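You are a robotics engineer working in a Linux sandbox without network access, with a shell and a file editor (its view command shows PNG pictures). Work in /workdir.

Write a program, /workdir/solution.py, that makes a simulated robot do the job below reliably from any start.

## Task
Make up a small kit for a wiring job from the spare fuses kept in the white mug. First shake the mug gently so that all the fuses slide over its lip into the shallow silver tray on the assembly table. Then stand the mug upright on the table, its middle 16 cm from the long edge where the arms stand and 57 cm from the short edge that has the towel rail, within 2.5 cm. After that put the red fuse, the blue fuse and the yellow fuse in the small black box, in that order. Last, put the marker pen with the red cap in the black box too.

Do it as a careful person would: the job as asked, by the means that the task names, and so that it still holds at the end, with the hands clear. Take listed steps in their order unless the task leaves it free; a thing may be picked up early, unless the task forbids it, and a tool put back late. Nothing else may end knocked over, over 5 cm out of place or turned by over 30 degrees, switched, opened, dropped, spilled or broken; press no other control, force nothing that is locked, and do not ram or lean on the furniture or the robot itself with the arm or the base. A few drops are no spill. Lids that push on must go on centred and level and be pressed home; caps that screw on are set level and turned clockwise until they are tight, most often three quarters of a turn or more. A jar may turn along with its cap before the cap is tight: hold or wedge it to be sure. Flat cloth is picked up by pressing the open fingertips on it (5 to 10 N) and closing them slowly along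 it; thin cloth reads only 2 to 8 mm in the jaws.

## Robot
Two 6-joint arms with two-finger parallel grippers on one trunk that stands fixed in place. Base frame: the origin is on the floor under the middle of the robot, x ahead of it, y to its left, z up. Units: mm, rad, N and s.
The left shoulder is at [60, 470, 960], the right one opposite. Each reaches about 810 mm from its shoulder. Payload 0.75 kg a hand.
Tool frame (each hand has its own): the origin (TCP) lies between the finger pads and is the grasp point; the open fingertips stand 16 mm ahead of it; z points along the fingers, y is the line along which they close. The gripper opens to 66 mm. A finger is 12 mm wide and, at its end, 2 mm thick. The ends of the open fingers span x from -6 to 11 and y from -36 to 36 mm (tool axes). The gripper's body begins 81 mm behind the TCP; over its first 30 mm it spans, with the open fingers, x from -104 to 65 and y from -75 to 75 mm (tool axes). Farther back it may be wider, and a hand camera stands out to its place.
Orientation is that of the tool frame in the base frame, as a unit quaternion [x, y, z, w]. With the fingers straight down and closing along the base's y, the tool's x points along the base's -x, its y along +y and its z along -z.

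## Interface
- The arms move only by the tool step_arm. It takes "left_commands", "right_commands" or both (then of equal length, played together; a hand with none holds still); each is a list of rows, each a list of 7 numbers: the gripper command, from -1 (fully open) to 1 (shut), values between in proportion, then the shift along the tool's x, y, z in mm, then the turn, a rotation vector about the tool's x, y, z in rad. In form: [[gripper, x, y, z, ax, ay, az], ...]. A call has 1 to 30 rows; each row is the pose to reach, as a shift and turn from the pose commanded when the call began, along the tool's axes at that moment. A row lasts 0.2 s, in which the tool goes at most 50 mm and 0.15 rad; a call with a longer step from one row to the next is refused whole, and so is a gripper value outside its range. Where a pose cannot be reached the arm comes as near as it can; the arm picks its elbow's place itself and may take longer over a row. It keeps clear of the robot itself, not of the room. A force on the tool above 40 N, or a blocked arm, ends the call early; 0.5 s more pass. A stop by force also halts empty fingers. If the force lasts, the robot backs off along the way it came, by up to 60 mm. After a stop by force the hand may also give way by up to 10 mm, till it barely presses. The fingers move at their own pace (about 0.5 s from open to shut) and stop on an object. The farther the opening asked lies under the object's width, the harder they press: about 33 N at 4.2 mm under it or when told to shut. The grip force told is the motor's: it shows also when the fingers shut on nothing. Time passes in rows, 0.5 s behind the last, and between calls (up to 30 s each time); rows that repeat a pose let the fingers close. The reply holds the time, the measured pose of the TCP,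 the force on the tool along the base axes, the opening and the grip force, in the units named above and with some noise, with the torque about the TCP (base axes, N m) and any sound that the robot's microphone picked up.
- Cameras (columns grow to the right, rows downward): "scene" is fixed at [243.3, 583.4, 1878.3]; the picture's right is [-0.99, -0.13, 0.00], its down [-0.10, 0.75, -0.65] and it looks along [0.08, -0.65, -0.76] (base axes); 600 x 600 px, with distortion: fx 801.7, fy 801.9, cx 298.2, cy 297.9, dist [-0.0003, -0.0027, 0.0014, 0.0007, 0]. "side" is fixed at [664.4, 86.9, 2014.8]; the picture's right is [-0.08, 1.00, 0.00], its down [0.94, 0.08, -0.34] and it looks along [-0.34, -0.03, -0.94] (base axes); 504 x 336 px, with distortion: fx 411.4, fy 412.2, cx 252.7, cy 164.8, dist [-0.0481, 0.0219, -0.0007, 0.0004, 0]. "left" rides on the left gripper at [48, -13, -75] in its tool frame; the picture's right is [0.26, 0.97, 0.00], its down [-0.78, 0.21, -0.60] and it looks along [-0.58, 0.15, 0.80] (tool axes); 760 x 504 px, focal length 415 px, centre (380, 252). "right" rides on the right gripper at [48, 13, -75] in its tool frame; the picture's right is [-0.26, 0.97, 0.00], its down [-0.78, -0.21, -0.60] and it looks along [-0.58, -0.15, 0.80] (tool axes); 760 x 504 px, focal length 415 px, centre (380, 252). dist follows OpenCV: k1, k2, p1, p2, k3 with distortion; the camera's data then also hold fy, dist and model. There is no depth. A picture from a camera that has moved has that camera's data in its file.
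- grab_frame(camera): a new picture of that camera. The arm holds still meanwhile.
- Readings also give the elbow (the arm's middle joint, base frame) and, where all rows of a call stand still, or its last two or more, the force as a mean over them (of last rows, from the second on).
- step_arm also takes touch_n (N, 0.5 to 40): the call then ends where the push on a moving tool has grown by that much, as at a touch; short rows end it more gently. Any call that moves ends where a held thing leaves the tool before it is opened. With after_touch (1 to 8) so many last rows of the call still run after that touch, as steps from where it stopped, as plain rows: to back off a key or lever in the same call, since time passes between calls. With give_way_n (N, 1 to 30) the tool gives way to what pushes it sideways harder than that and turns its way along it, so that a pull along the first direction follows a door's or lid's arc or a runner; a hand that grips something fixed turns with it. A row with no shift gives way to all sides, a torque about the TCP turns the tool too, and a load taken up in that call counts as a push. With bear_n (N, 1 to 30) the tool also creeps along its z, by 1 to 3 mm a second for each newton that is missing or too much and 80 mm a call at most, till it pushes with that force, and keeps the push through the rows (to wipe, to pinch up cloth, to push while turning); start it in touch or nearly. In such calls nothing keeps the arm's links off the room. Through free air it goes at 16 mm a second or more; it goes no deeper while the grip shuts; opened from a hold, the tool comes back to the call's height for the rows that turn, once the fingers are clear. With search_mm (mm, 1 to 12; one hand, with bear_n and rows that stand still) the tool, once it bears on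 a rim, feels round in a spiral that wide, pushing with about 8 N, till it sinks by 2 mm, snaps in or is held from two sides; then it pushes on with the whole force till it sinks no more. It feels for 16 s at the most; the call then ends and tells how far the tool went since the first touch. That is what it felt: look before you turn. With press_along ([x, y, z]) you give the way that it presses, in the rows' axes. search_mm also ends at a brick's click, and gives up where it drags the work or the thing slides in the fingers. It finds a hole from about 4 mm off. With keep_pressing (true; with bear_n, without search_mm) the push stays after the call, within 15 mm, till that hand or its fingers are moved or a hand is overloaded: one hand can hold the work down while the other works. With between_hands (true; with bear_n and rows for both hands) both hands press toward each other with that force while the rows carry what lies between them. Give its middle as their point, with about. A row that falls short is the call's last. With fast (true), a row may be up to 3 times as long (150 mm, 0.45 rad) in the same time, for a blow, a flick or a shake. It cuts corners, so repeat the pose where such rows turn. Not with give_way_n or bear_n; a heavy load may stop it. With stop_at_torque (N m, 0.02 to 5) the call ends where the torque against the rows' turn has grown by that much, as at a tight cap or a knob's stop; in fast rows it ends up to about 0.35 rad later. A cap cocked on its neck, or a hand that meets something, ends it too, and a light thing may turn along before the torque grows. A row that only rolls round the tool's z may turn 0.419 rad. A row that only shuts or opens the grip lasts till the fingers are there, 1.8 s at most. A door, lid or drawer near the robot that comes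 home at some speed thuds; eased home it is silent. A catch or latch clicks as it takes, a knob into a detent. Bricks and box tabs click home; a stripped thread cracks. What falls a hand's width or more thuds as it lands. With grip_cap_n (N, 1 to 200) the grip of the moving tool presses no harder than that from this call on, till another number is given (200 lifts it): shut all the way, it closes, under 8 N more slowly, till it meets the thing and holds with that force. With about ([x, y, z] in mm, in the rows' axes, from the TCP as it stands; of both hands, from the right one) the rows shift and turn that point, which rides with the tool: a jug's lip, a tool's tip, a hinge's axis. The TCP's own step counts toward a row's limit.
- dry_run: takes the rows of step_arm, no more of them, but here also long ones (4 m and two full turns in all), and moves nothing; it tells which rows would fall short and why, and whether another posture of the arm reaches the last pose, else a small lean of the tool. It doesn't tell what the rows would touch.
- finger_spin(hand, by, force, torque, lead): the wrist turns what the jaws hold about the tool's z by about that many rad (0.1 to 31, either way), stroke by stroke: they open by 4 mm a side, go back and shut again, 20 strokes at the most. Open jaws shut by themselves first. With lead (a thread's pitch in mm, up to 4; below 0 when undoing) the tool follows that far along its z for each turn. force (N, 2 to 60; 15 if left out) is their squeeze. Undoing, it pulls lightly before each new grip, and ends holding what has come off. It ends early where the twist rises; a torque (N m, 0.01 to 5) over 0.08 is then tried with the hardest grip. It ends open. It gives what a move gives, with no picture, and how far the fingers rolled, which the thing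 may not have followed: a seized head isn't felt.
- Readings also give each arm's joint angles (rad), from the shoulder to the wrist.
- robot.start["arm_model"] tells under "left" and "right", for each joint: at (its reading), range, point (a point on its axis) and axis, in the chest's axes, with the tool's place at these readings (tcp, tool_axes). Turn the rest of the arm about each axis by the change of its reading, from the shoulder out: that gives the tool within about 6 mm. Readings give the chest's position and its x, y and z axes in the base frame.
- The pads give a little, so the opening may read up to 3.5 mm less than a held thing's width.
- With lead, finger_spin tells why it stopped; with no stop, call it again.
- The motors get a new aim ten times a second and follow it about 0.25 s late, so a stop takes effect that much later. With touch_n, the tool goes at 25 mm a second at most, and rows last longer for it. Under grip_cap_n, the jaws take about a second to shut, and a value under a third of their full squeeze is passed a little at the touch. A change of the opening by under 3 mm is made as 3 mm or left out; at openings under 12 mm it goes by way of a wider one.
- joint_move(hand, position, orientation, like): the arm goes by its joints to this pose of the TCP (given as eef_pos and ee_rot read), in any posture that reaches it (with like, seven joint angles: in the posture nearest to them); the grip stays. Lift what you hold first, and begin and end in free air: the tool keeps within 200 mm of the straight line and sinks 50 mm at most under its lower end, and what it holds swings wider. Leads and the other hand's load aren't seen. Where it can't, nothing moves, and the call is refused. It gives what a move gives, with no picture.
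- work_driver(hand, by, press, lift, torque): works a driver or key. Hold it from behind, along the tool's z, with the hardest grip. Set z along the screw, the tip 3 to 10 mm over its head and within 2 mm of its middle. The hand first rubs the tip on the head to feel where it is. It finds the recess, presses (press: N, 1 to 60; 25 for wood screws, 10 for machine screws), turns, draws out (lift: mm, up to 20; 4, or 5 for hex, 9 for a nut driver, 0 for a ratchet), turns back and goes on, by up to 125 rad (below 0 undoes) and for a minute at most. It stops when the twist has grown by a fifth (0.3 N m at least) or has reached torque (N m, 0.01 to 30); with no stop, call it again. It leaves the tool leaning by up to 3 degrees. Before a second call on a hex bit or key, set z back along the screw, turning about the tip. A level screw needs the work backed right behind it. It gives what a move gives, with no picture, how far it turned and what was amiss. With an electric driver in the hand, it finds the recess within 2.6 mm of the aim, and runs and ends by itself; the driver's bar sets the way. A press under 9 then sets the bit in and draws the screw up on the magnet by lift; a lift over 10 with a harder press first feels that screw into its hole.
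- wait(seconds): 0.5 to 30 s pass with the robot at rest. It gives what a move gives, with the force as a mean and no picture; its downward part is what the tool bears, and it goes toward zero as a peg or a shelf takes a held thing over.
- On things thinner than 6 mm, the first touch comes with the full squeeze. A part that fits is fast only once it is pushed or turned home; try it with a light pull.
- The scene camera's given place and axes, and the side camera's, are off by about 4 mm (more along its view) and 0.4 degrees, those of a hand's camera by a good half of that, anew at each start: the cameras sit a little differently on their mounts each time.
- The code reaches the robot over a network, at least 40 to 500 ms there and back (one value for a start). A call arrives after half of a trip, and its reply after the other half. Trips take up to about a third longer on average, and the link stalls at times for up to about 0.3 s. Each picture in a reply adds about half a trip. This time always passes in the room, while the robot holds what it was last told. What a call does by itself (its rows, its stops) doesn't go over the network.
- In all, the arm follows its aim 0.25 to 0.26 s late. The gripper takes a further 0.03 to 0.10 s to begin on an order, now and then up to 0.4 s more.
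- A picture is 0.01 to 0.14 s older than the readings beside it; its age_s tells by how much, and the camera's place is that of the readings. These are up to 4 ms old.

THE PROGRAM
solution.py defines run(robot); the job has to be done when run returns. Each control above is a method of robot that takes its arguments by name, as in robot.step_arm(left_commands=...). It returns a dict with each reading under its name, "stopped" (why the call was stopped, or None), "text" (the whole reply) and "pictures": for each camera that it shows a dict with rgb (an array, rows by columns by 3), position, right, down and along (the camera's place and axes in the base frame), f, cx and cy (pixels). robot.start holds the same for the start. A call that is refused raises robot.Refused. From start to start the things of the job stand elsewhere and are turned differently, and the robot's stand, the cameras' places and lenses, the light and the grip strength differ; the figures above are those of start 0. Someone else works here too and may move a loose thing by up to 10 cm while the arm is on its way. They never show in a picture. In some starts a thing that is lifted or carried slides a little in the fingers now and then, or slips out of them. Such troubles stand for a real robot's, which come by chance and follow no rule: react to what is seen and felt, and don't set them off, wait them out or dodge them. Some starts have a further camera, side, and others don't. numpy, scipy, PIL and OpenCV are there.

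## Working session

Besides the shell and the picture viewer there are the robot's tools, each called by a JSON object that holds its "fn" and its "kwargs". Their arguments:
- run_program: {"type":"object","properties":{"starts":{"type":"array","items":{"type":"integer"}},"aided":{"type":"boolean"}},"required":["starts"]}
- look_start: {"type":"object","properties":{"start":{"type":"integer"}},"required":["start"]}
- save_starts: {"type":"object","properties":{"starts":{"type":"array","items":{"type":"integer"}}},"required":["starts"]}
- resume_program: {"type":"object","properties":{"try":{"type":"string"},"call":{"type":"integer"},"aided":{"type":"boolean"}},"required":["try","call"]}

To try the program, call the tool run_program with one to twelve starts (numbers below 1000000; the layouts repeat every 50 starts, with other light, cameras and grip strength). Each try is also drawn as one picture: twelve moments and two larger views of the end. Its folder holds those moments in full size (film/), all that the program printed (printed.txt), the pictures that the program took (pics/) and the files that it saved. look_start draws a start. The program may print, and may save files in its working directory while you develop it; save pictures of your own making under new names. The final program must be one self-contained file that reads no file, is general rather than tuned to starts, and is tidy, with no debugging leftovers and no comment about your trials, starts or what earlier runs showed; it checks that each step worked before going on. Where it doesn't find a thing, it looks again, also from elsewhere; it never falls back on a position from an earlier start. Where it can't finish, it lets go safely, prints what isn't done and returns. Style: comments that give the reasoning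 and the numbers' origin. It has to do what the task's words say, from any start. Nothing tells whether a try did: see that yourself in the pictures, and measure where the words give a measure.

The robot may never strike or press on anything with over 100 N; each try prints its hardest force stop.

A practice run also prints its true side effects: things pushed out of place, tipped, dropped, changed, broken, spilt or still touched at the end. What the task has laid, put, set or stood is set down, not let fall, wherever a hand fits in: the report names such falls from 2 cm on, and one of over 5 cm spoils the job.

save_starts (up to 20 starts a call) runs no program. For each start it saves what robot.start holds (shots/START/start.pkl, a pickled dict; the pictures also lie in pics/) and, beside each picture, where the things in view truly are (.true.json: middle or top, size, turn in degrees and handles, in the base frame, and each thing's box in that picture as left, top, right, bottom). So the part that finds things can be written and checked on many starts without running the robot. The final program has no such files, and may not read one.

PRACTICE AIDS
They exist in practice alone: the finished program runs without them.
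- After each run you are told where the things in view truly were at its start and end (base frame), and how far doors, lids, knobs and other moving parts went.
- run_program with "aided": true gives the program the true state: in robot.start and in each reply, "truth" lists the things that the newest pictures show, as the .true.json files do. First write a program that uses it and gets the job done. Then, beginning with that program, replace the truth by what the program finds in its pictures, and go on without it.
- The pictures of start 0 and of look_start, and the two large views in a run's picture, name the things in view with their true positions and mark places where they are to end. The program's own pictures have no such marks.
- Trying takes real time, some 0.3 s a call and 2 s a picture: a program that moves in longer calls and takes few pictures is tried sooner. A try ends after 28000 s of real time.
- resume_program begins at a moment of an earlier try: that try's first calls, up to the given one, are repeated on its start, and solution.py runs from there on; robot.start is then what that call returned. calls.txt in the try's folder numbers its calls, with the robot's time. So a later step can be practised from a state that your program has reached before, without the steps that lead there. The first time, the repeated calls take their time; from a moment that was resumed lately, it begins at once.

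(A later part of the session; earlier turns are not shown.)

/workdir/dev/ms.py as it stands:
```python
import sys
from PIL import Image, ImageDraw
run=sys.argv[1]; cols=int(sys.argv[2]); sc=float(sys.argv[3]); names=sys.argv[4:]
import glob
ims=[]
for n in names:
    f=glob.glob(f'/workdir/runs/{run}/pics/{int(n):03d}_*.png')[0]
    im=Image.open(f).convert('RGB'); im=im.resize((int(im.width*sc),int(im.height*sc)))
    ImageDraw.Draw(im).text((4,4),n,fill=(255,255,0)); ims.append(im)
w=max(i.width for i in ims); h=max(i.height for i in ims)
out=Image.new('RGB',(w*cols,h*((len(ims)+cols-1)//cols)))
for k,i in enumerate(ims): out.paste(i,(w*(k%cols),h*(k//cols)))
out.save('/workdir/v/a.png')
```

View /workdir/v/a.png

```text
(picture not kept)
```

```bash
cd /workdir; cat src/20_vision.py
```

```text
# ------------------------------------------------------------------------- matching outlines

# What a mark on a shape asks of its pixel: an edge, or a colour. A negative kind asks for its absence.
EDGE, DARK, WHITE, WARM, RED, BLUE, YELLOW = range(7)
FUSES = {"red fuse": RED, "blue fuse": BLUE, "yellow fuse": YELLOW}    # in the task's order
LOOSE = (*FUSES, "pen")                       # these may lie any way; the rest stand upright
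BINS = 12                                     # edge directions are told apart in steps of 15 degrees
NEUTRAL, LIKELY = 0.4, 0.7                    # how well a mark fits on clutter, and on the true thing


class Fit(namedtuple("Fit", "place heading tilt quality seen score", defaults=(0 * UP, 0, 0, 0))):
    """A shape found in a view, with how well the marks in view fit (0 to 1), their share of all
    marks, and both as one score. The tilt (a rotation vector) is a fuse's or the pen's own; for a
    thing that stands on the table it is the camera's error."""

    @property
    def axes(self):
        return rot(self.tilt) @ rot(self.heading * UP)


def line(points, spacing=8.0, radius=0.0, facing=(0, 0, 0), kind=EDGE, weight=1.0):
    """Marks along a polyline, as rows of point, tangent, facing, radius, kind and weight."""
    points = np.array(points, float)
    steps = length(np.diff(points, axis=0))
    ends = np.r_[0, np.cumsum(steps)]
    count = max(1, round(ends[-1] / spacing))
    marks = []
    for along in (np.arange(count) + 0.5) * ends[-1] / count:
        i = np.searchsorted(ends, along) - 1
        tangent = (points[i + 1] - points[i]) / steps[i]
        marks.append([*(points[i] + tangent * (along - ends[i])), *tangent, *facing, radius, kind, weight])
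    return np.array(marks)


def tube(points, radius, spacing=8.0, **more):
    """Both outlines of a round bar."""
    return np.vstack([line(points, spacing, side * radius, **more) for side in (-1, 1)])


def ring(radius, height, count=24, outward=False, **more):
    """A level circle; one that faces outward shows on its near side only."""
    marks = line([radius * flat(a) + height * UP for a in np.linspace(0, 2 * np.pi, 5 * count + 1)],
                 2 * np.pi * radius / count, **more)
    marks[:, 6:8] = outward * marks[:, :2] / radius
    return marks


def open_box(size):
    """Rim, foot and floor edges of a tray; the lower ones show from one side only."""
    marks = []
    for quarter in range(4):
        out, along = flat(quarter * np.pi / 2), flat((quarter + 1) * np.pi / 2)
        half = (abs(along) @ size / 2 - WALL) * along
        for inset, height, facing, weight in ((0, size[2], 0, 1), (WALL, size[2], 0, 1),
                                              (0, 0, 1, 0.5), (WALL, FLOOR, -1, 0.5)):
            middle = (abs(out) @ size / 2 - inset) * out + height * UP
            marks.append(line([middle - half, middle + half], 14, facing=facing * out, weight=weight))
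    return np.vstack(marks)


def fuse_shape(colour):
    """The chamfered slab shows the outer outline of a round bar laid along its rim, with its colour
    just inside that and not outside. The label's edge shows on the face toward the camera."""
    x, y, _ = FUSE_BODY / 2 - 4.1
    rim = np.array([(x, y, 0), (x, -y, 0), (-x, -y, 0), (-x, y, 0), (x, y, 0)])
    marks = [line(rim, 2.5, 3.9), line(rim, 2.5, 2.2, kind=colour, weight=0.6),
             line(rim, 2.5, 5.5, kind=-colour, weight=0.6)]
    for face, x in ((UP, -11.8), (-UP, 4.1)):
        blade = [(x, 13, 0), (x, 10 + BLADE, 0), (x + 7.7, 10 + BLADE, 0), (x + 7.7, 13, 0)]
        marks += [line(rim + 4 * face + 0.5 * np.sign(rim), 4, facing=face, weight=0.5),
                  line(blade[:2], 3, weight=0.5), line(blade[2:], 3, weight=0.5),
                  line(blade[1:3], 3, facing=UP), line(blade[1:3], 3, facing=-UP)]
    return np.vstack(marks)


def pen_shape():
    """From its +x end: the red cap, a black band, the white barrel and a short red plug."""
    bands = [line([(x, radius * np.sin(a), radius * np.cos(a)) for a in np.linspace(-1, 1, 7)], 4)
             for x, radius in ((67, 7.5), (21, 9), (17.5, 8.5), (-60, 8.3), (-67, 7))]
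    return np.vstack([*bands, tube([(22, 0, 0), (64, 0, 0)], 9, 6), tube([(-60, 0, 0), (18, 0, 0)], 8.3, weight=0.7),
                      line([(25, 0, 8), (63, 0, 8)], kind=RED, weight=3),
                      tube([(26, 0, 0), (64, 0, 0)], 15, 20, kind=-RED),
                      line([(-64, 0, 7), (-63, 0, 7)], kind=RED, weight=2),
                      line([(-54, 0, 8), (14, 0, 8)], 12, kind=WHITE, weight=1.5)])


SHAPES = {
    **{name: fuse_shape(colour) for name, colour in FUSES.items()},
    "tray": open_box(TRAY_SIZE),
    "box": np.vstack([open_box(BOX_SIZE), ring(45, 50, 12, kind=DARK, weight=2)]),
    "mug": np.vstack([ring(39.5, 95), ring(35.3, 94.5, weight=0.5), ring(38, 2, outward=True),
                      tube([(0, 0, 5), (0, 0, 85)], MUG_RADIUS, 7), tube(HANDLE, 4.5, 6),
                      line(HANDLE, kind=WHITE), ring(37, 94, 12, kind=WHITE, weight=2)]),
    "pen": pen_shape(),
    # The table lies toward +x of its long edge and toward -y of the short edge with the towel rail.
    # Its top is warmer in colour than the floor.
    "edge": line([(0, -500, 0), (0, 500, 0)]),
    "corner": np.vstack([line([(0, -200, 0), (0, 0, 0), (200, 0, 0)], 5),
                         line([(15, -200, 0), (15, -15, 0), (100, -15, 0)], 10, kind=WARM),
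                         line([(-30, -200, 0), (-30, 15, 0), (25, 15, 0)], 10, kind=-WARM)]),
}


class View:
    """A picture with its camera, prepared for matching shapes against it."""

    def __init__(self, picture, hand=None):
        """`hand` is the TCP, the axes and the opening of the hand that carries the camera."""
        self.rgb = np.ascontiguousarray(picture["rgb"])
        self.eye = np.array(picture["position"], float)
        self.axes = np.array([picture["right"], picture["down"], picture["along"]], float)
        self.focal = np.array([picture["f"], picture.get("fy", picture["f"])], np.float32)
        self.middle = np.array([picture["cx"], picture["cy"]], np.float32)
        if "dist" in picture:
            lens = np.vstack([np.c_[np.diag(self.focal), self.middle], UP])
            self.rgb = cv2.undistort(self.rgb, lens, np.array(picture["dist"], float))
        self.open = np.zeros(self.rgb.shape[:2], np.uint8)
        self.open[2:-2, 2:-2] = 1
        self.on_hand, self.pivot = bool(hand), hand[0] if hand else self.eye
        for finger in finger_corners(hand[2]) if hand else ():
            for i in range(3):
                self.cover(self.pivot + finger[i:i + 2].reshape(-1, 3) @ hand[1].T)
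        # In logarithms, contrasts and colours don't depend on the brightness; 12 keeps grain down.
        self.logs = np.log(cv2.GaussianBlur(self.rgb.astype(np.float32), (0, 0), 0.8) + 12)
        self.gaps = self.edge_gaps()
        red, green, blue = np.moveaxis(self.logs, 2, 0)
        light = np.exp(self.logs.mean(axis=2)) - 12
        cast = max(np.median(blue - red), -0.1)    # the blue fuse is dull enough for it to matter
        self.colours = np.array([
            0 * light, ramp(light, 95, 55), ramp(light, 100, 160) * ramp(np.ptp(self.logs, axis=2), 0.45, 0.25),
            ramp(red - blue, -0.25, 0.5), ramp(red - green - abs(green - blue), 0.2, 0.65),
            ramp(blue - red - cast, 0.14, 0.42), ramp(green - blue, 0.35, 0.8)])

    def pixels(self, points):
        seen = (points - self.eye) @ self.axes.T
        return seen[..., :2] / np.maximum(seen[..., 2:], 1) * self.focal + self.middle

    def on_level(self, pixels, height):
        """The points at this height that show at these pixels."""
        rays = np.c_[(pixels - self.middle) / self.focal, np.ones(len(pixels))] @ self.axes
        return self.eye + rays * (height - self.eye[2]) / np.minimum(rays[:, 2:], -1e-3)

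    def level(self, tilt):
        """Takes a tilt error that a fit has shown out of the camera's pose."""
        self.eye, self.axes = self.pivot + rot(-tilt) @ (self.eye - self.pivot), self.axes @ rot(tilt)

    def cover(self, points, margin=5):
        """Marks the outline of these points as hidden."""
        hull = cv2.convexHull(np.clip(self.pixels(points), -8000, 8000).astype(np.int32))
        cv2.fillConvexPoly(self.open, hull, 0)
        cv2.polylines(self.open, [hull], True, 0, 2 * margin)

    def paint_over(self, colour, place):
        """Fills in a fuse's white label from its coloured border. From aside only an L of that shows,
        which is made whole by mirroring it through the middle of its longest chord."""
        _, patches = cv2.connectedComponents((self.colours[colour] * self.open > 0.6).astype(np.uint8))
        pixels = np.argwhere(patches)[:, ::-1]
        pixels = pixels[length(self.on_level(pixels, place[2]) - place) < 28]
        if len(pixels):
            patch = patches[pixels[:, 1], pixels[:, 0]]
            hull = cv2.convexHull(pixels[patch == np.bincount(patch).argmax()])[:, 0]
            i, j = divmod(length(hull[:, None] - hull).argmax(), len(hull))
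            whole = cv2.convexHull(np.vstack([hull, hull[i] + hull[j] - hull]))
            lopsided = cv2.contourArea(whole) > 1.2 * cv2.contourArea(hull)
            cv2.fillConvexPoly(self.colours[colour], whole if lopsided else hull, 1)

    def edge_gaps(self):
        """For each direction, every pixel's distance to the nearest edge that runs that way."""
        slopes = [cv2.Sobel(self.logs, cv2.CV_32F, *order) for order in ((1, 0), (0, 1))]
        strength = np.hypot(*slopes)
        best = strength.argmax(axis=2)[..., None]
        dx, dy = ((1000 * np.take_along_axis(slope, best, 2)[..., 0]).astype(np.int16) for slope in slopes)
        level = 1000 * max(0.12, 2.5 * np.median(strength.max(axis=2)))    # well over the grain
        edges = (cv2.Canny(dx, dy, 0.6 * level, level, L2gradient=True) > 0) & (self.open > 0)
        direction = np.arctan2(dx, -dy) * BINS / np.pi
        others = (~edges | (abs(wrap(direction - k, BINS)) > 1) for k in range(BINS))
        return np.array([cv2.distanceTransform(other.astype(np.uint8), cv2.DIST_L2, 3) for other in others])

    def match(self, marks, places, axes, slack, hidden=NEUTRAL):
        """For each pose, how well the marks fit to within `slack` mm, and the share of them in view.
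        A mark that something else hides counts as `hidden`."""
        marks = marks.astype(np.float32)
        axes = (self.axes @ axes).astype(np.float32)
        at, tangent, facing = (np.moveaxis(axes @ marks[:, i:i + 3].T, 1, 0) for i in (0, 3, 6))
        origins = ((places - self.eye) @ self.axes.T).astype(np.float32)
        at = at + origins.T[..., None]
        shown = (facing * at).sum(axis=0) <= -0.2 * marks[:, 6:9].any(axis=1) * at[2]    # not edge-on
        kind, weight = marks[:, 10].astype(int), marks[:, 11] / marks[:, 11].sum()
        if marks[:, 9].any():    # move such marks from the bar's axis to where the line of sight grazes it
            radius = np.outer(-np.sign((axes[..., 2] * origins).sum(axis=1)), marks[:, 9])    # from below, sides swap
            side = np.cross(tangent, at, axis=0)
            square = (side * side).sum(axis=0) + 1
            at = (at + np.cross(tangent, side, axis=0) * radius ** 2 / square
                  + side * radius * np.sqrt(np.maximum(1 - radius ** 2 / square, 0.1) / square))
        depth = np.maximum(at[2], 1)
        x, y = at[0] / depth, at[1] / depth
        rows, columns = self.open.shape
        u = np.clip(x * self.focal[0] + self.middle[0], 0, columns - 1).astype(int)
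        v = np.clip(y * self.focal[1] + self.middle[1], 0, rows - 1).astype(int)
        seen = shown & (self.open[v, u] > 0) & (depth > 1)
        direction = np.arctan2(tangent[1] - y * tangent[2], tangent[0] - x * tangent[2])
        gap = self.gaps[np.rint(direction * BINS / np.pi).astype(int) % BINS, v, u]
        fit = np.where(kind == EDGE, 1 / (1 + (gap / (0.7 + slack * self.focal[0] / depth)) ** 2),
                       abs(self.colours[abs(kind), v, u] - (kind < 0)))
        return np.where(seen, fit, np.where(shown, hidden, NEUTRAL)) @ weight, seen @ weight

    def quality(self, marks, place, axes, slack):
        """The same for one pose, counting only the marks in view."""
        (fit,), (seen,) = self.match(marks, place[None], axes[None], slack)
        return NEUTRAL + (fit - NEUTRAL) / max(seen, 0.1), seen


def climb(score, start, spread, slacks, count=400):
    """Cross-entropy search for the best score near `start`; `spread` holds the first steps as rows."""
    best = start
    for slack in slacks:
        tries = np.vstack([best, start + RANDOM.normal(size=(count, len(spread))) @ spread])
        elite = tries[np.argsort(-score(tries, slack))[:count // 6]]
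        best, spread = elite[0], (elite - start) / np.sqrt(len(elite))
        start = elite.mean(axis=0)
    return best


def refine(view, name, guess, shift=10.0, turn=6 * DEGREE, lift=5.0, tilt=2.5 * DEGREE, room=None, rough=False):
    """Fits a shape near `guess`, which may be off by about the amounts given.

    A hand's camera is truly tilted about the TCP, which makes standing things seem to lean. That
    tilt is fitted along, and the place returned is where the TCP must read to be at the thing.
    Fuses and the pen may truly lean; a fuse stays within its `room`, and hardly higher than on
    another. A `rough` guess comes from a search: it is only climbed from, and counts as more
    likely to lie flat than to lean as guessed.
    """
    marks, loose, free = SHAPES[name], name in LOOSE, float(view.on_hand)
    pivot, likely_tilt = guess.place if loose else view.pivot, 0 * UP if rough else guess.tilt
    hidden = NEUTRAL if rough and name not in FUSES else LIKELY    # else a partly hidden thing is drawn into view
    start = np.r_[pivot + rot(guess.tilt) @ (guess.place - pivot), guess.heading, guess.tilt[:2]]
    scales = np.array([shift, shift, free * lift, turn, free * tilt, free * tilt])
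    spread = np.vstack([np.diag(np.minimum(scales * [1, 1, 1, 1, 1.5, 1.5], [3, 3, 2, 0.15, 0.25, 0.25])),
                        np.r_[free * 0.025 * (guess.place - view.eye), 0, 0, 0]])

    def unpack(tries):
        tilts = tries[:, 4:] @ np.eye(2, 3)
        places = tries[:, :3] if loose else pivot + turned(rot(-tilts), tries[:, :3] - pivot)
        return places, tilts, rot(tilts) @ rot(tries[:, 3:4] * UP)

    def score(tries, slack):
        places, tilts, axes = unpack(tries)
        errors = np.c_[(places - guess.place) / [shift, shift, lift], (tries[:, 3] - guess.heading) / turn,
                       length(tilts - likely_tilt) / tilt * (not (rough and name in FUSES))]
        doubt = np.log1p(errors ** 2 / 2).sum(axis=1)
        if name in FUSES:    # most rest squarely on a face, and some on an edge
            lean = np.arccos(abs(axes[:, 2]).max(axis=1).clip(0, 1))
            doubt += 2.5 * ramp(lean, 2 * DEGREE, 12 * DEGREE) + 1.25 * (abs(axes[:, 2, 2]) < 0.7)
        if room:
            corners = places[:, None] + outline(name) @ np.swapaxes(axes, 1, 2)
            height = corners[..., 2].min(axis=1) - (room.middle[2] - room.half[2])
            outside = gap(room, corners).max(axis=1)
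            doubt += np.maximum([outside - 5, -height - 1, (height - FUSE_BODY[2]) / 3], 0).sum(axis=0)
        return view.match(marks, tries[:, :3], axes, slack, hidden)[0] - 0.012 * doubt

    tries = start[None] if rough else start + RANDOM.normal(size=(2000, 6)) * scales
    slacks = np.geomspace(3, 0.5, 16 if free else 8) * (0.5 if name in FUSES else 1)
    tries = tries[np.argsort(-score(tries, slacks[0]))[:4]]
    tries[-1] = start
    tops = np.array([climb(score, one, spread, slacks) for one in tries])
    best = tops[[score(tops, 2 * slacks[-1]).argmax()]]
    places, tilts, axes = unpack(best)
    quality, seen = view.quality(marks, best[0, :3], axes[0], 2 * slacks[-1])
    if name in FUSES:    # they differ in nothing but colour
        quality = min(quality, 0.4 + view.quality(marks[marks[:, 10] > 0], best[0, :3], axes[0], 1)[0])
    return Fit(places[0], best[0, 3], tilts[0], quality, seen, score(best, 2 * slacks[-1])[0])


def search(view, name, places, headings, tilts=0 * UP, slack=5.0, keep=5, **doubts):
    """Tries a shape at many poses, each a place, a heading and a tilt, and refines the best few."""
    tries = np.c_[places, headings, np.broadcast_to(tilts, places.shape)]
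    for step, share in ((5 if len(tries) > 8000 else 1, 0.08), (1, 0.3)):
        scores = [view.match(SHAPES[name][::step], part[:, :3], rot(part[:, 4:]) @ rot(part[:, 3:4] * UP), slack)[0]
                  for part in np.array_split(tries, len(tries) // 2000 + 1)]
        tries = tries[np.argsort(-np.concatenate(scores))[:max(200, int(share * len(tries)))]]
    fits = []
    while len(tries) and len(fits) < keep:
        guess = Fit(tries[0, :3], tries[0, 3], tries[0, 4:])
        fits.append(refine(view, name, guess, 30, 30 * DEGREE, rough=True, **doubts))
        apart = tries - tries[0]
        tries = tries[(length(apart[:, :2]) > 14) | (abs(wrap(apart[:, 3])) > 0.3) | (length(apart[:, 4:]) > 0.3)]
    return max(fits, key=lambda fit: fit.score)


def find_fuse(view, name, room):
    """The fuse of this colour that rests on the floor of `room`, if its colour shows there at all."""
    floor, (rows, columns) = room.middle[2] - room.half[2], view.open.shape
    pixels = grid(range(0, columns, 3), range(0, rows, 3)).astype(int)
    points = view.on_level(pixels, floor + FUSE_BODY[2])
    colour = (view.colours[FUSES[name]] * view.open)[pixels[:, 1], pixels[:, 0]] * (gap(room, points) < 15)
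    strongest = np.argsort(-colour)[:600]
    points, colour = points[strongest], np.maximum(colour[strongest] - 0.4, 0)
    if colour.sum() < 1:
        return None
    near = length(points[:, None] - points) < 20
    middle = np.average(points, axis=0, weights=colour * near[(near @ colour).argmax()])
    view.paint_over(FUSES[name], middle)
    fits = []
    for lean, ways in ((0, 1), (30, 6), (60, 8), (90, 10)):    # from lying flat to standing on edge
        x, y, heading, way = grid(range(-8, 9, 4), range(-8, 9, 4), range(0, 360, 20), np.arange(ways) * 360 / ways).T
        tilts = lean * DEGREE * flat(way * DEGREE)
        lowest = ((rot(tilts) @ rot(np.outer(heading * DEGREE, UP)))[:, 2] @ outline(name).T).min(axis=1, keepdims=True)
        places = view.on_level(view.pixels(middle[None]), floor - lowest) + np.c_[x, y, 0 * x]
        fits.append(search(view, name, places, heading * DEGREE, tilts, 1.5, 3, lift=3.0, tilt=6 * DEGREE, room=room))
    # A glint along a rim scores up to 0.55, and what lies outside the room still less.
    return max((fit for fit in fits if fit.seen > 0.3 and fit.score > 0.56), key=lambda fit: fit.score, default=None)


def find_long_edge(view):
    """The table's near edge. The stand has edges along it, but no straight metre lies farther out."""
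    tries = grid(np.arange(150, 520, 2), [0], [TABLE], np.arange(-10, 10, 0.25) * DEGREE)
    fit, seen = view.match(SHAPES["edge"], tries[:, :3], rot(tries[:, 3:] * UP), 1.5)
    quality = NEUTRAL + (fit - NEUTRAL) / np.maximum(seen, 0.4)
    quality *= abs(tries[:, 3] - tries[quality.argmax(), 3]) < 0.8 * DEGREE    # they are all parallel
    outermost = tries[quality > 0.72 * quality.max(), 0].max()
    best = np.argmax(quality * (tries[:, 0] > outermost - 12))
    return Fit(tries[best, :3], tries[best, 3], quality=quality[best])


def mount_error(picture, tcp, axes, opening):
    """How far the fingers show from where they should (tool axes), and the score of that fit."""
    marks = []
    for tip, root in finger_corners(opening)[:, :2]:
        marks += [line([tip[0], tip[1]], 2), line([tip[0], root[0]], 4), line([tip[2], root[2]], 4)]
    view, marks = View(picture), np.vstack(marks)

    def score(shifts, slack):
        fit = view.match(marks, tcp + shifts @ axes.T, np.tile(axes, (len(shifts), 1, 1)), slack)[0]
        return fit - 0.001 * length(shifts) ** 2

    shift = climb(score, np.zeros(3), 2.5 * np.eye(3), np.geomspace(2, 0.2, 10))
    return shift, score(shift[None], 0.3)[0]
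```

```bash
cd /workdir; for s in 2047 2050; do ls runs/048_start$s/pics/*_right.png | sed 's/.*\///; s/_.*//' | tr '\n' ' '; echo; done; python dev/ms.py 048_start2050 8 0.25 $(ls runs/048_start2050/pics/*_right.png | sed 's/.*\///; s/_.*//' | tail -n +8)
```

```text
000 076 081 084 089 091 111 114 119 121 133 135 154 156 161 163 175 177 196 198 203 205 217 219 237 239 244 246 262 264 269 271 285 287 305 307 309 313 315 326 328 348 349 352 356 358 370 372 394 395 397 401 403 419 421 441 442 444 448 450 464 466 483 485 
000 014 019 022 033 050 075 080 083 088 090 104 106 128 129 132 137 139 158 160 165 167 179 181 200 202 204 207 209 211 220 222 224 229 231 243 245 265 267 269 274 276 292 294 314 315 317 322 324 335 338 354 357 
```

View /workdir/v/a.png

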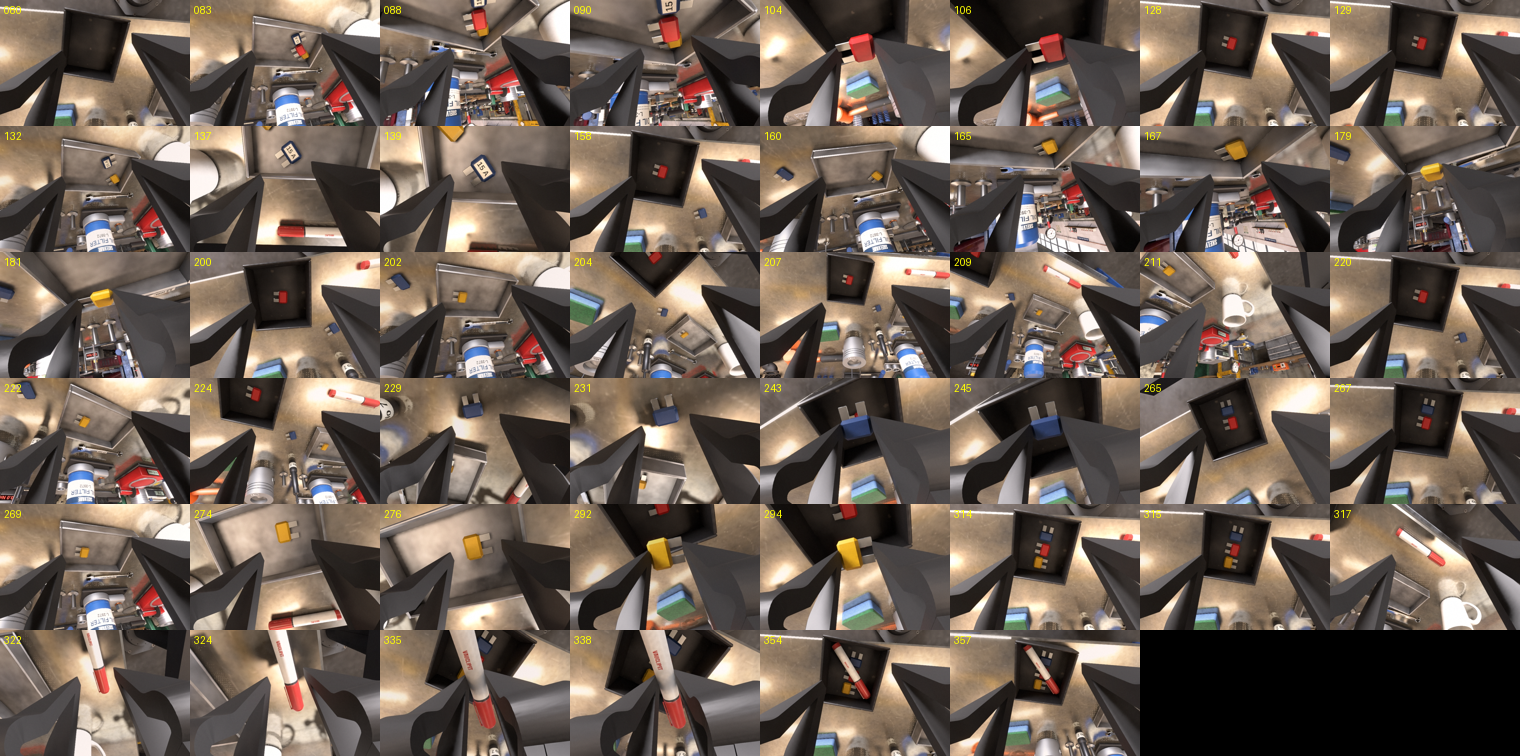

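```bash
cd /workdir; python dev/ms.py 048_start2047 8 0.25 $(ls runs/048_start2047/pics/*_right.png | sed 's/.*\///; s/_.*//' | tail -n +2)
```

```text
(no output)
```

View /workdir/v/a.png

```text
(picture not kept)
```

```bash
cd /workdir; cat src/30_model.py src/50_plans.py
```

```text
# ------------------------------------------------------------- what the hand must keep clear of


def walls(size):
    """The four walls of a tray, thickened outward so that no finger slips through unnoticed."""
    outs = [flat(quarter * np.pi / 2) for quarter in range(4)]
    return [Solid(out * (size / 2 - WALL + 4) + size / 2 * UP, np.where(abs(out) > 0.5, 4, size / 2), 5, 10)
            for out in outs]


SIZES = {"tray": TRAY_SIZE, "box": BOX_SIZE}
PARTS = {
    **{name: [Solid(0 * UP, FUSE_BODY / 2 - 0.5, 3, 5), Solid((0, 16, 0), (11.5, BLADE / 2, 3.5), 3, 5)]
       for name in FUSES},
    "tray": walls(TRAY_SIZE),
    "box": walls(BOX_SIZE),
    "mug": [Solid(UP * MUG_HEIGHT / 2, UP * MUG_HEIGHT / 2, 18, 30, MUG_RADIUS),
            Solid((58, 0, 48), (19, 7, 37), 18, 30)],
    "pen": [Solid(0 * UP, PEN_SIZE / 2, 16, 20)],    # a knock may roll it off the table
    # The table, a little sunk since fingertips may touch it, and the other tools and parts, which
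    # stand from 290 mm behind its edge on and are up to 150 mm tall.
    "edge": [Solid((0, 0, -110), (2000, 2000, 100), 5, 20), Solid((590, 0, 50), (300, 2000, 100), 10, 4)],
}


def pose_of(name, fit):
    """The pose that a fit stands for. The round pen's roll about its own axis means nothing."""
    if name == "pen":
        along = fit.axes[:, 0]
        return fit.place, rot(heading_of(along) * UP) @ rot([0, -np.arcsin(along[2]), 0])
    return fit.place, fit.axes if name in FUSES else rot(fit.heading * UP)


def apparent_pose(tcp, fit):
    """A standing thing's pose with the lean that the hand's tilt error lends it."""
    return tcp + rot(fit.tilt) @ (fit.place - tcp), fit.axes


def fit_of(place, axes):
    tilt = np.cross(UP, axes[:, 2])
    tilt *= np.arctan2(length(tilt), axes[2, 2]) / (length(tilt) + 1e-9)
    return Fit(place, heading_of(rot(-tilt) @ axes[:, 0]), tilt)


def room_in(name, fit):
    """The space over the floor of the tray or the box, 100 mm high."""
    return Solid(fit.place + (FLOOR + 50) * UP, np.r_[SIZES[name][:2] / 2 - WALL, 50], axes=rot(fit.heading * UP))


def hide_walls(view, name, fit):
    """Covers those walls of the tray or the box that stand between the camera and its floor."""
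    size = SIZES[name]
    for quarter in range(4):
        out, along = flat(quarter * np.pi / 2), flat((quarter + 1) * np.pi / 2)
        corners = grid(abs(out) @ size / 2 - [0, WALL], np.array([-1, 1]) * (abs(along) @ size / 2), (0, size[2]))
        frame = rot(fit.heading * UP) @ np.c_[out, along, UP]
        if (view.eye - fit.place) @ frame[:, 0] > corners[:, 0].min():
            view.cover(fit.place + corners @ frame.T, 3)


def hand_points(opening, spare):
    """Points on the fingers, their rail, the wrist, and the housing on the hand's back, which is
    made larger by `spare` (tool frame)."""
    return np.vstack([finger_corners(opening, (0, 5, 10, 16, 23, 31, 42, 50, 58, 72)).reshape(-1, 3),
                      grid((-30, 33), range(-75, 76, 25), (-72, -105)), grid((-35, 35), (-35, 35), (-150, -200)),
                      grid(np.linspace(-104 - spare, -46, 4), (-25, 0, 25), (-88 + spare / 2, -130))])


def hand_solids(place, axes):
    """A hand as something for the other one to keep well away from."""
    return [Solid(place + axes @ middle, half, 45, 30, 0, axes)
            for middle, half in (((0, 0, -28), (25, 50, 44)), ((-20, 0, -140), (85, 75, 68)))]


def solids_of(name, place, axes):
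    return [part._replace(middle=place + axes @ part.middle, axes=axes) for part in PARTS[name]]


def crowding(solids, points, places, axes, room=0.0, radius=0.0):
    """Cost of having balls of this radius at these points, for each pose; `room` widens all margins."""
    points = np.float32(places[:, None] + points @ np.swapaxes(axes, -1, -2))
    cost = np.zeros(len(places))
    for solid in solids:
        cost += solid.weight * np.maximum(1 - (gap(solid, points).min(axis=1) - radius) / (solid.margin + room), 0) ** 2
    return cost


# ---------------------------------------------------------------------------------- planning

# A pose of the tool, and how it is reached: along the tool's own axis, which keeps the goal in the
# camera's view, and straight down for the last `rise` mm.
Plan = namedtuple("Plan", "cost place axes opening rise")
RISE = 20.0

# Ways to hold loose things: the line to close along, the middle of the hold, its width and its cost.
HOLDS = {**dict.fromkeys(FUSES, [((1, 0, 0), (0, 0, 0), 29, 0), ((0, 1, 0), (0, BLADE / 2, 0), 32, 0.7),
                                 ((0, 0, 1), (0, 0, 0), 16, 0)]),    # 8 mm thick, and it may lean
         "pen": [((0, 1, 0), (0, 0, 0), 18, 0)]}
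WIDTHS = {**dict.fromkeys(FUSES, (29, 32, 8)), "pen": (17,)}
PAD = np.array([3.2, 0.0, 12.0])              # the middle of the last 8 mm of the pads (tool frame)


def way_back(axes, rise, distance):
    """The shift from a planned pose to where the tool is this far before it."""
    up = np.interp(distance, (0, rise, 5 * rise), (0, rise, 0))
    return up * UP - (distance - up) * axes[..., 2]


class Planner:
    """Chooses poses and paths for an arm among these solids. After a setback, `variety` adds random
    costs, so that the next go differs from the last."""

    def __init__(self, arm, solids, variety=0.0):
        self.arm, self.solids, self.variety = arm, solids, variety

    def cheapest(self, places, axes, cost, opening, rise=RISE, stops=(0, 8, 20, 45, 80), room=0.0):
        """The best of these poses, counting the worst that is met at the stops on the way to them.
        A hand that leans on its back brings its housing down, by more if it is truly tilted."""
        points, stops = self.arm.points(opening, spare=22), [places + way_back(axes, rise, stop) for stop in stops]
        cost = cost + self.variety * RANDOM.random(len(places))
        cost = cost + np.max([strain(self.arm.joints(stop, axes)) for stop in stops], axis=0)
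        best = Plan(np.inf, *[None] * 4)
        for few in np.array_split(np.argsort(cost), len(cost) // 300 + 1):
            if cost[few[0]] >= best.cost:
                break
            crowded = [crowding(self.solids, points, stop[few], axes[few], room) for stop in stops]
            total = cost[few] + np.max(crowded, axis=0)
            i = few[total.argmin()]
            best = min(best, Plan(total.min(), places[i], axes[i], opening, rise), key=lambda plan: plan.cost)
        return best

    def path_cost(self, joints, room):
        """The cost of each path in [path, step, joint]."""
        steps = joints.reshape(-1, 6)
        places, axes = self.arm.poses(steps)
        cost = strain(steps) + crowding(self.solids, self.arm.points(self.arm.width), places, axes, room)
        cost += crowding(self.solids, -HAND * UP[None], places, axes, 25, WRIST_RADIUS)    # low when the mug is tipped
        cost = cost.reshape(joints.shape[:2])
        return cost.max(axis=1) + 3 * cost.mean(axis=1)

    def route(self, place, axes):
        """A path in joint angles to a pose, lifted from the shoulder as far as things are in the way."""
        share, rises = np.linspace(0, 1, 25)[:, None], np.array([0, 0.07, 0.15, 0.25, 0.4])
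        path = self.arm.at + share ** 2 * (3 - 2 * share) * (self.arm.joints(place, axes) - self.arm.at)
        paths = path + np.multiply.outer(rises, np.sin(np.pi * share) * [0, -1, 0, 0, 0, 0])
        return paths[np.argmin(self.path_cost(paths, 15) + 4 * rises), 1:]

    def viewpoint(self, target, distance, slant):
        """A pose that shows the target over the fingertips, seen at about `slant` from the vertical."""
        ray = np.array([0, -0.2, 0.98]) @ self.arm.eye_axes
        turn, pitch, spin = grid(range(-90, 91, 15), range(30, 121, 6), range(-90, 91, 30)).T * DEGREE
        axes = tool_axes(heading_of(target - self.arm.shoulder) + turn, pitch) @ rot(np.outer(spin, UP))
        eyes = target - distance * axes @ ray
        cost = ((np.arccos(-(axes @ ray)[:, 2]) - slant) / 0.25) ** 2 + turn ** 2 + spin ** 2
        return self.cheapest(eyes - axes @ self.arm.eye, axes, cost, OPEN, stops=[0], room=25)

    def grasp(self, name, fit):
        """Fingertips astride a fuse or the pen, as deep as its underside. A leaning tool reaches
        farther; tight jaws, a skew or a hold off the middle get past walls and neighbours."""
        (centre, frame), plans = pose_of(name, fit), []
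        itself = [solid._replace(margin=3, weight=5) for solid in solids_of(name, centre, frame)]
        approach = Planner(self.arm, self.solids + itself, self.variety)
        bottom = (centre + outline(name) @ frame.T)[:, 2].min()
        for line_of_hold, middle, width, price in HOLDS[name]:
            closing, middle = frame @ line_of_hold, centre + frame @ middle
            slope = np.arcsin(closing[2])
            if abs(slope) > 50 * DEGREE:
                continue
            flip, skew, lean, slide, follow = grid((-90, 90), range(-42, 43, 7), range(-50, 51, 10), (-5, 0, 5),
                                                   (0, 1) if abs(slope) > 0.1 else [0]).T
            heading = heading_of(closing) + (flip + skew) * DEGREE
            axes = (rot(np.outer(follow * slope, flat(heading_of(closing) - np.pi / 2)))
                    @ tool_axes(heading, (90 - lean) * DEGREE))
            places = middle + slide[:, None] * flat(heading) - axes @ PAD
            tips = (axes[:, 2] @ finger_corners(width, [0]).reshape(-1, 3).T).min(axis=1)
            places[:, 2] = max(bottom, middle[2] - abs(closing[2]) * width / 2 - 8) - tips
            cost = price + (skew / 12) ** 2 + (lean / 35) ** 2 + (slide / 7) ** 2 + ((1 - follow) * slope / 0.25) ** 2
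            # Whatever else lies between the jaws would come along.
            jaws = grid((-2.5, 9), np.linspace(-1, 1, 11) * (width / 2 + 4), (8, 14))
            cost += np.maximum(crowding(self.solids, jaws, places, axes) - 5, 0)
            plans += [approach.cheapest(places, axes, cost + tight, width + 2 * clearance)
                      for clearance, tight in ((12, 0.5), (8, 0), (4, 1))]
        return min(plans, key=lambda plan: plan.cost)

    def fingertip(self, fit, shift):
        """Shut fingertips on top of a fuse, once it lies flat, where they can draw it along by `shift`."""
        turn, lean, x, y = grid(range(-90, 91, 15), range(0, 46, 5), (-7, 0, 7), (-5, 0, 5)).T
        axes = tool_axes(heading_of(fit.place - self.arm.shoulder) + turn * DEGREE, (90 - lean) * DEGREE)
        tips = fit.place + np.c_[x, y, 0 * x] @ fit.axes.T
        tips[:, 2] = fit.place[2] + (outline("red fuse") @ fit.axes[2]).min() + FUSE_BODY[2]
        places = tips - axes @ (7, 0, 16)
        cost = (lean / 35) ** 2 + (x / 10) ** 2 + (y / 7) ** 2
        cost += 15 * ramp(lean, 38, 48)    # from 45 degrees on they slide off
        cost += crowding(self.solids, self.arm.points(0), places + shift, axes)
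        cost += strain(self.arm.joints(places + shift + RISE * UP, axes))
        return self.cheapest(places, axes, cost, 0, room=3)

    def wall(self, tray, shift):
        """Fingertips astride a wall of the tray, where they can slide it by `shift`."""
        quarter, share, flip, lean = grid(range(0, 360, 90), np.linspace(-0.7, 0.7, 8), (-90, 90), range(0, 51, 10)).T
        rim = (flat(quarter * DEGREE) + share[:, None] * flat((quarter + 90) * DEGREE)) * (TRAY_SIZE - WALL) / 2
        axes = tool_axes(tray.heading + (quarter + flip) * DEGREE, (90 - lean) * DEGREE)
        places = tray.place + rim @ rot(tray.heading * UP).T + (TRAY_SIZE[2] - 12) * UP - axes @ PAD
        cost = (lean / 35) ** 2 + share ** 2 + strain(self.arm.joints(places + shift, axes))
        return self.cheapest(places, axes, cost, 22, rise=30)

    def drop(self, name, fit, toward):
        """A pose that lays what is held on the floor of the tray or the box, rather near `toward`."""
        arm, floor = self.arm, fit.place + FLOOR * UP
        if arm.held == "pen":    # longer than the box: 42 degrees leave it 5 mm to each wall
            turn, dip = grid((-138, -42, 42, 138), range(-12, 13, 4)).T
            lying = rot(np.outer(fit.heading + turn * DEGREE, UP)) @ rot(np.outer(dip * DEGREE, [0, 1, 0]))
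            places, axes = arm.holding_at(floor, lying)
            cost, floor = (dip / 5) ** 2, floor + 12 * UP    # just clear of the fuses that lie flat
        else:
            x, y, turn, lean = grid(range(-36, 37, 9), range(-36, 37, 9), range(-105, 106, 15), range(0, 61, 15)).T
            axes = tool_axes(heading_of(floor - arm.shoulder) + turn * DEGREE, (90 - lean) * DEGREE)
            spots = floor + np.c_[x, y, 0 * x] @ rot(fit.heading * UP).T
            places = spots - axes @ arm.grip[0]
            cost = 8 * (1 - (axes @ arm.grip[1])[:, 2, 2] ** 2) + length(spots - toward) / 40
            cost += 100 * (gap(room_in(name, fit), spots + 50 * UP) > -20)
        lowest = np.vstack([arm.load_points(), finger_corners(arm.width, [0]).reshape(-1, 3)])
        places[:, 2] = floor[2] - (axes[:, 2] @ lowest.T).min(axis=1)
        cost += 0.2 * length(arm.joints(places, axes) - arm.at)
        return self.cheapest(places, axes, cost, arm.width + 8, 200, room=0 if arm.held == "pen" else 7)

    def handle(self, mug):
        """One finger through the mug's handle and one outside it, so that the lip stays free and a
        mug that slides still hangs on a finger."""
        side, pitch = grid((-90, 90), (24, 30, 38, 46)).T * DEGREE
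        axes = tool_axes(mug.heading + side, pitch)
        # The wedge of the inner finger has 4 mm of room all round here, or 2 if steep. The tips stand
        # 18 mm past the handle's middle, which leaves it room to slide; deeper, the mug droops more.
        places = mug.place + 72.5 * flat(mug.heading) + np.outer(60 - pitch / DEGREE / 6, UP) + 2 * axes[..., 2]
        return self.cheapest(places, axes, (pitch / DEGREE - 30) ** 2 / 60, 30, rise=0)

    def pour(self, stance, tray):
        """The stances from which to shake the mug over the tray, coming from `stance`.

        The lip hangs 35 mm short of the tray's middle, since the fuses slide on by about as much,
        and goes to and fro along the tray, so that they don't land in a heap.
        """
        way, spin = grid(stance[2] / DEGREE + np.arange(-120, 121, 10), range(-30, 31, 10)).T * DEGREE
        lips, sway = (tray.place - 35 * flat(way))[:, :2], 14 * flat(tray.heading)[:2]
        stances = np.stack([np.c_[lips + (-1) ** i * sway, way, spin, np.full(len(way), tilt)]
                            for i, tilt in enumerate(SHAKE_TILTS)], axis=1)
        path = np.concatenate([np.linspace(stance, stances[:, 0], 10, axis=1), stances[:, 1:]], axis=1)
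        joints = self.arm.joints(*self.arm.holding_at(*mug_poses(path.reshape(-1, 5)))).reshape(len(way), -1, 6)
        cost = (self.path_cost(joints, 0) + 20 * (abs(np.diff(joints, axis=1)).max(axis=(1, 2)) > 0.8)
                + (spin / 0.4) ** 2 + 3 * np.sin(way - tray.heading) ** 2)
        # With this load, friction reads as the 40 N of a force stop once the elbow is at about 0.6.
        cost += 45 * (1 + self.variety) * ramp(joints[..., 2].min(axis=1), 1.2, 0.6) ** 4
        return stances[cost.argmin()], cost.min()


# The mug's wall is level at 90 degrees, and by 130 even a fuse that doesn't hop slides down it.
SHAKE_TILTS = np.array([84, 98, 106, 114, 122, 130]) * DEGREE


def mug_poses(stances):
    """Poses of the mug for stances, which are rows of: x and y of the lip's lowest point, the heading
    to pour along, the handle's turn from the top, and the tilt. The mug stays just over the tray's rim."""
    x, y, way, spin, tilt = np.transpose(stances)
    axes = tool_axes(way, tilt - np.pi / 2)
    height = TABLE + TRAY_SIZE[2] + 13 + MUG_HEIGHT * np.maximum(np.cos(tilt), 0) + 15 * ramp(tilt, 1.6, 1.2)
    return np.c_[x, y, height] - axes @ (MUG_RADIUS, 0, MUG_HEIGHT), axes @ rot(np.outer(np.pi + spin, UP))


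def upright_stance(place, heading):
    return np.r_[(place - MUG_RADIUS * flat(heading))[:2], wrap(heading - np.pi), 0, 0]
```

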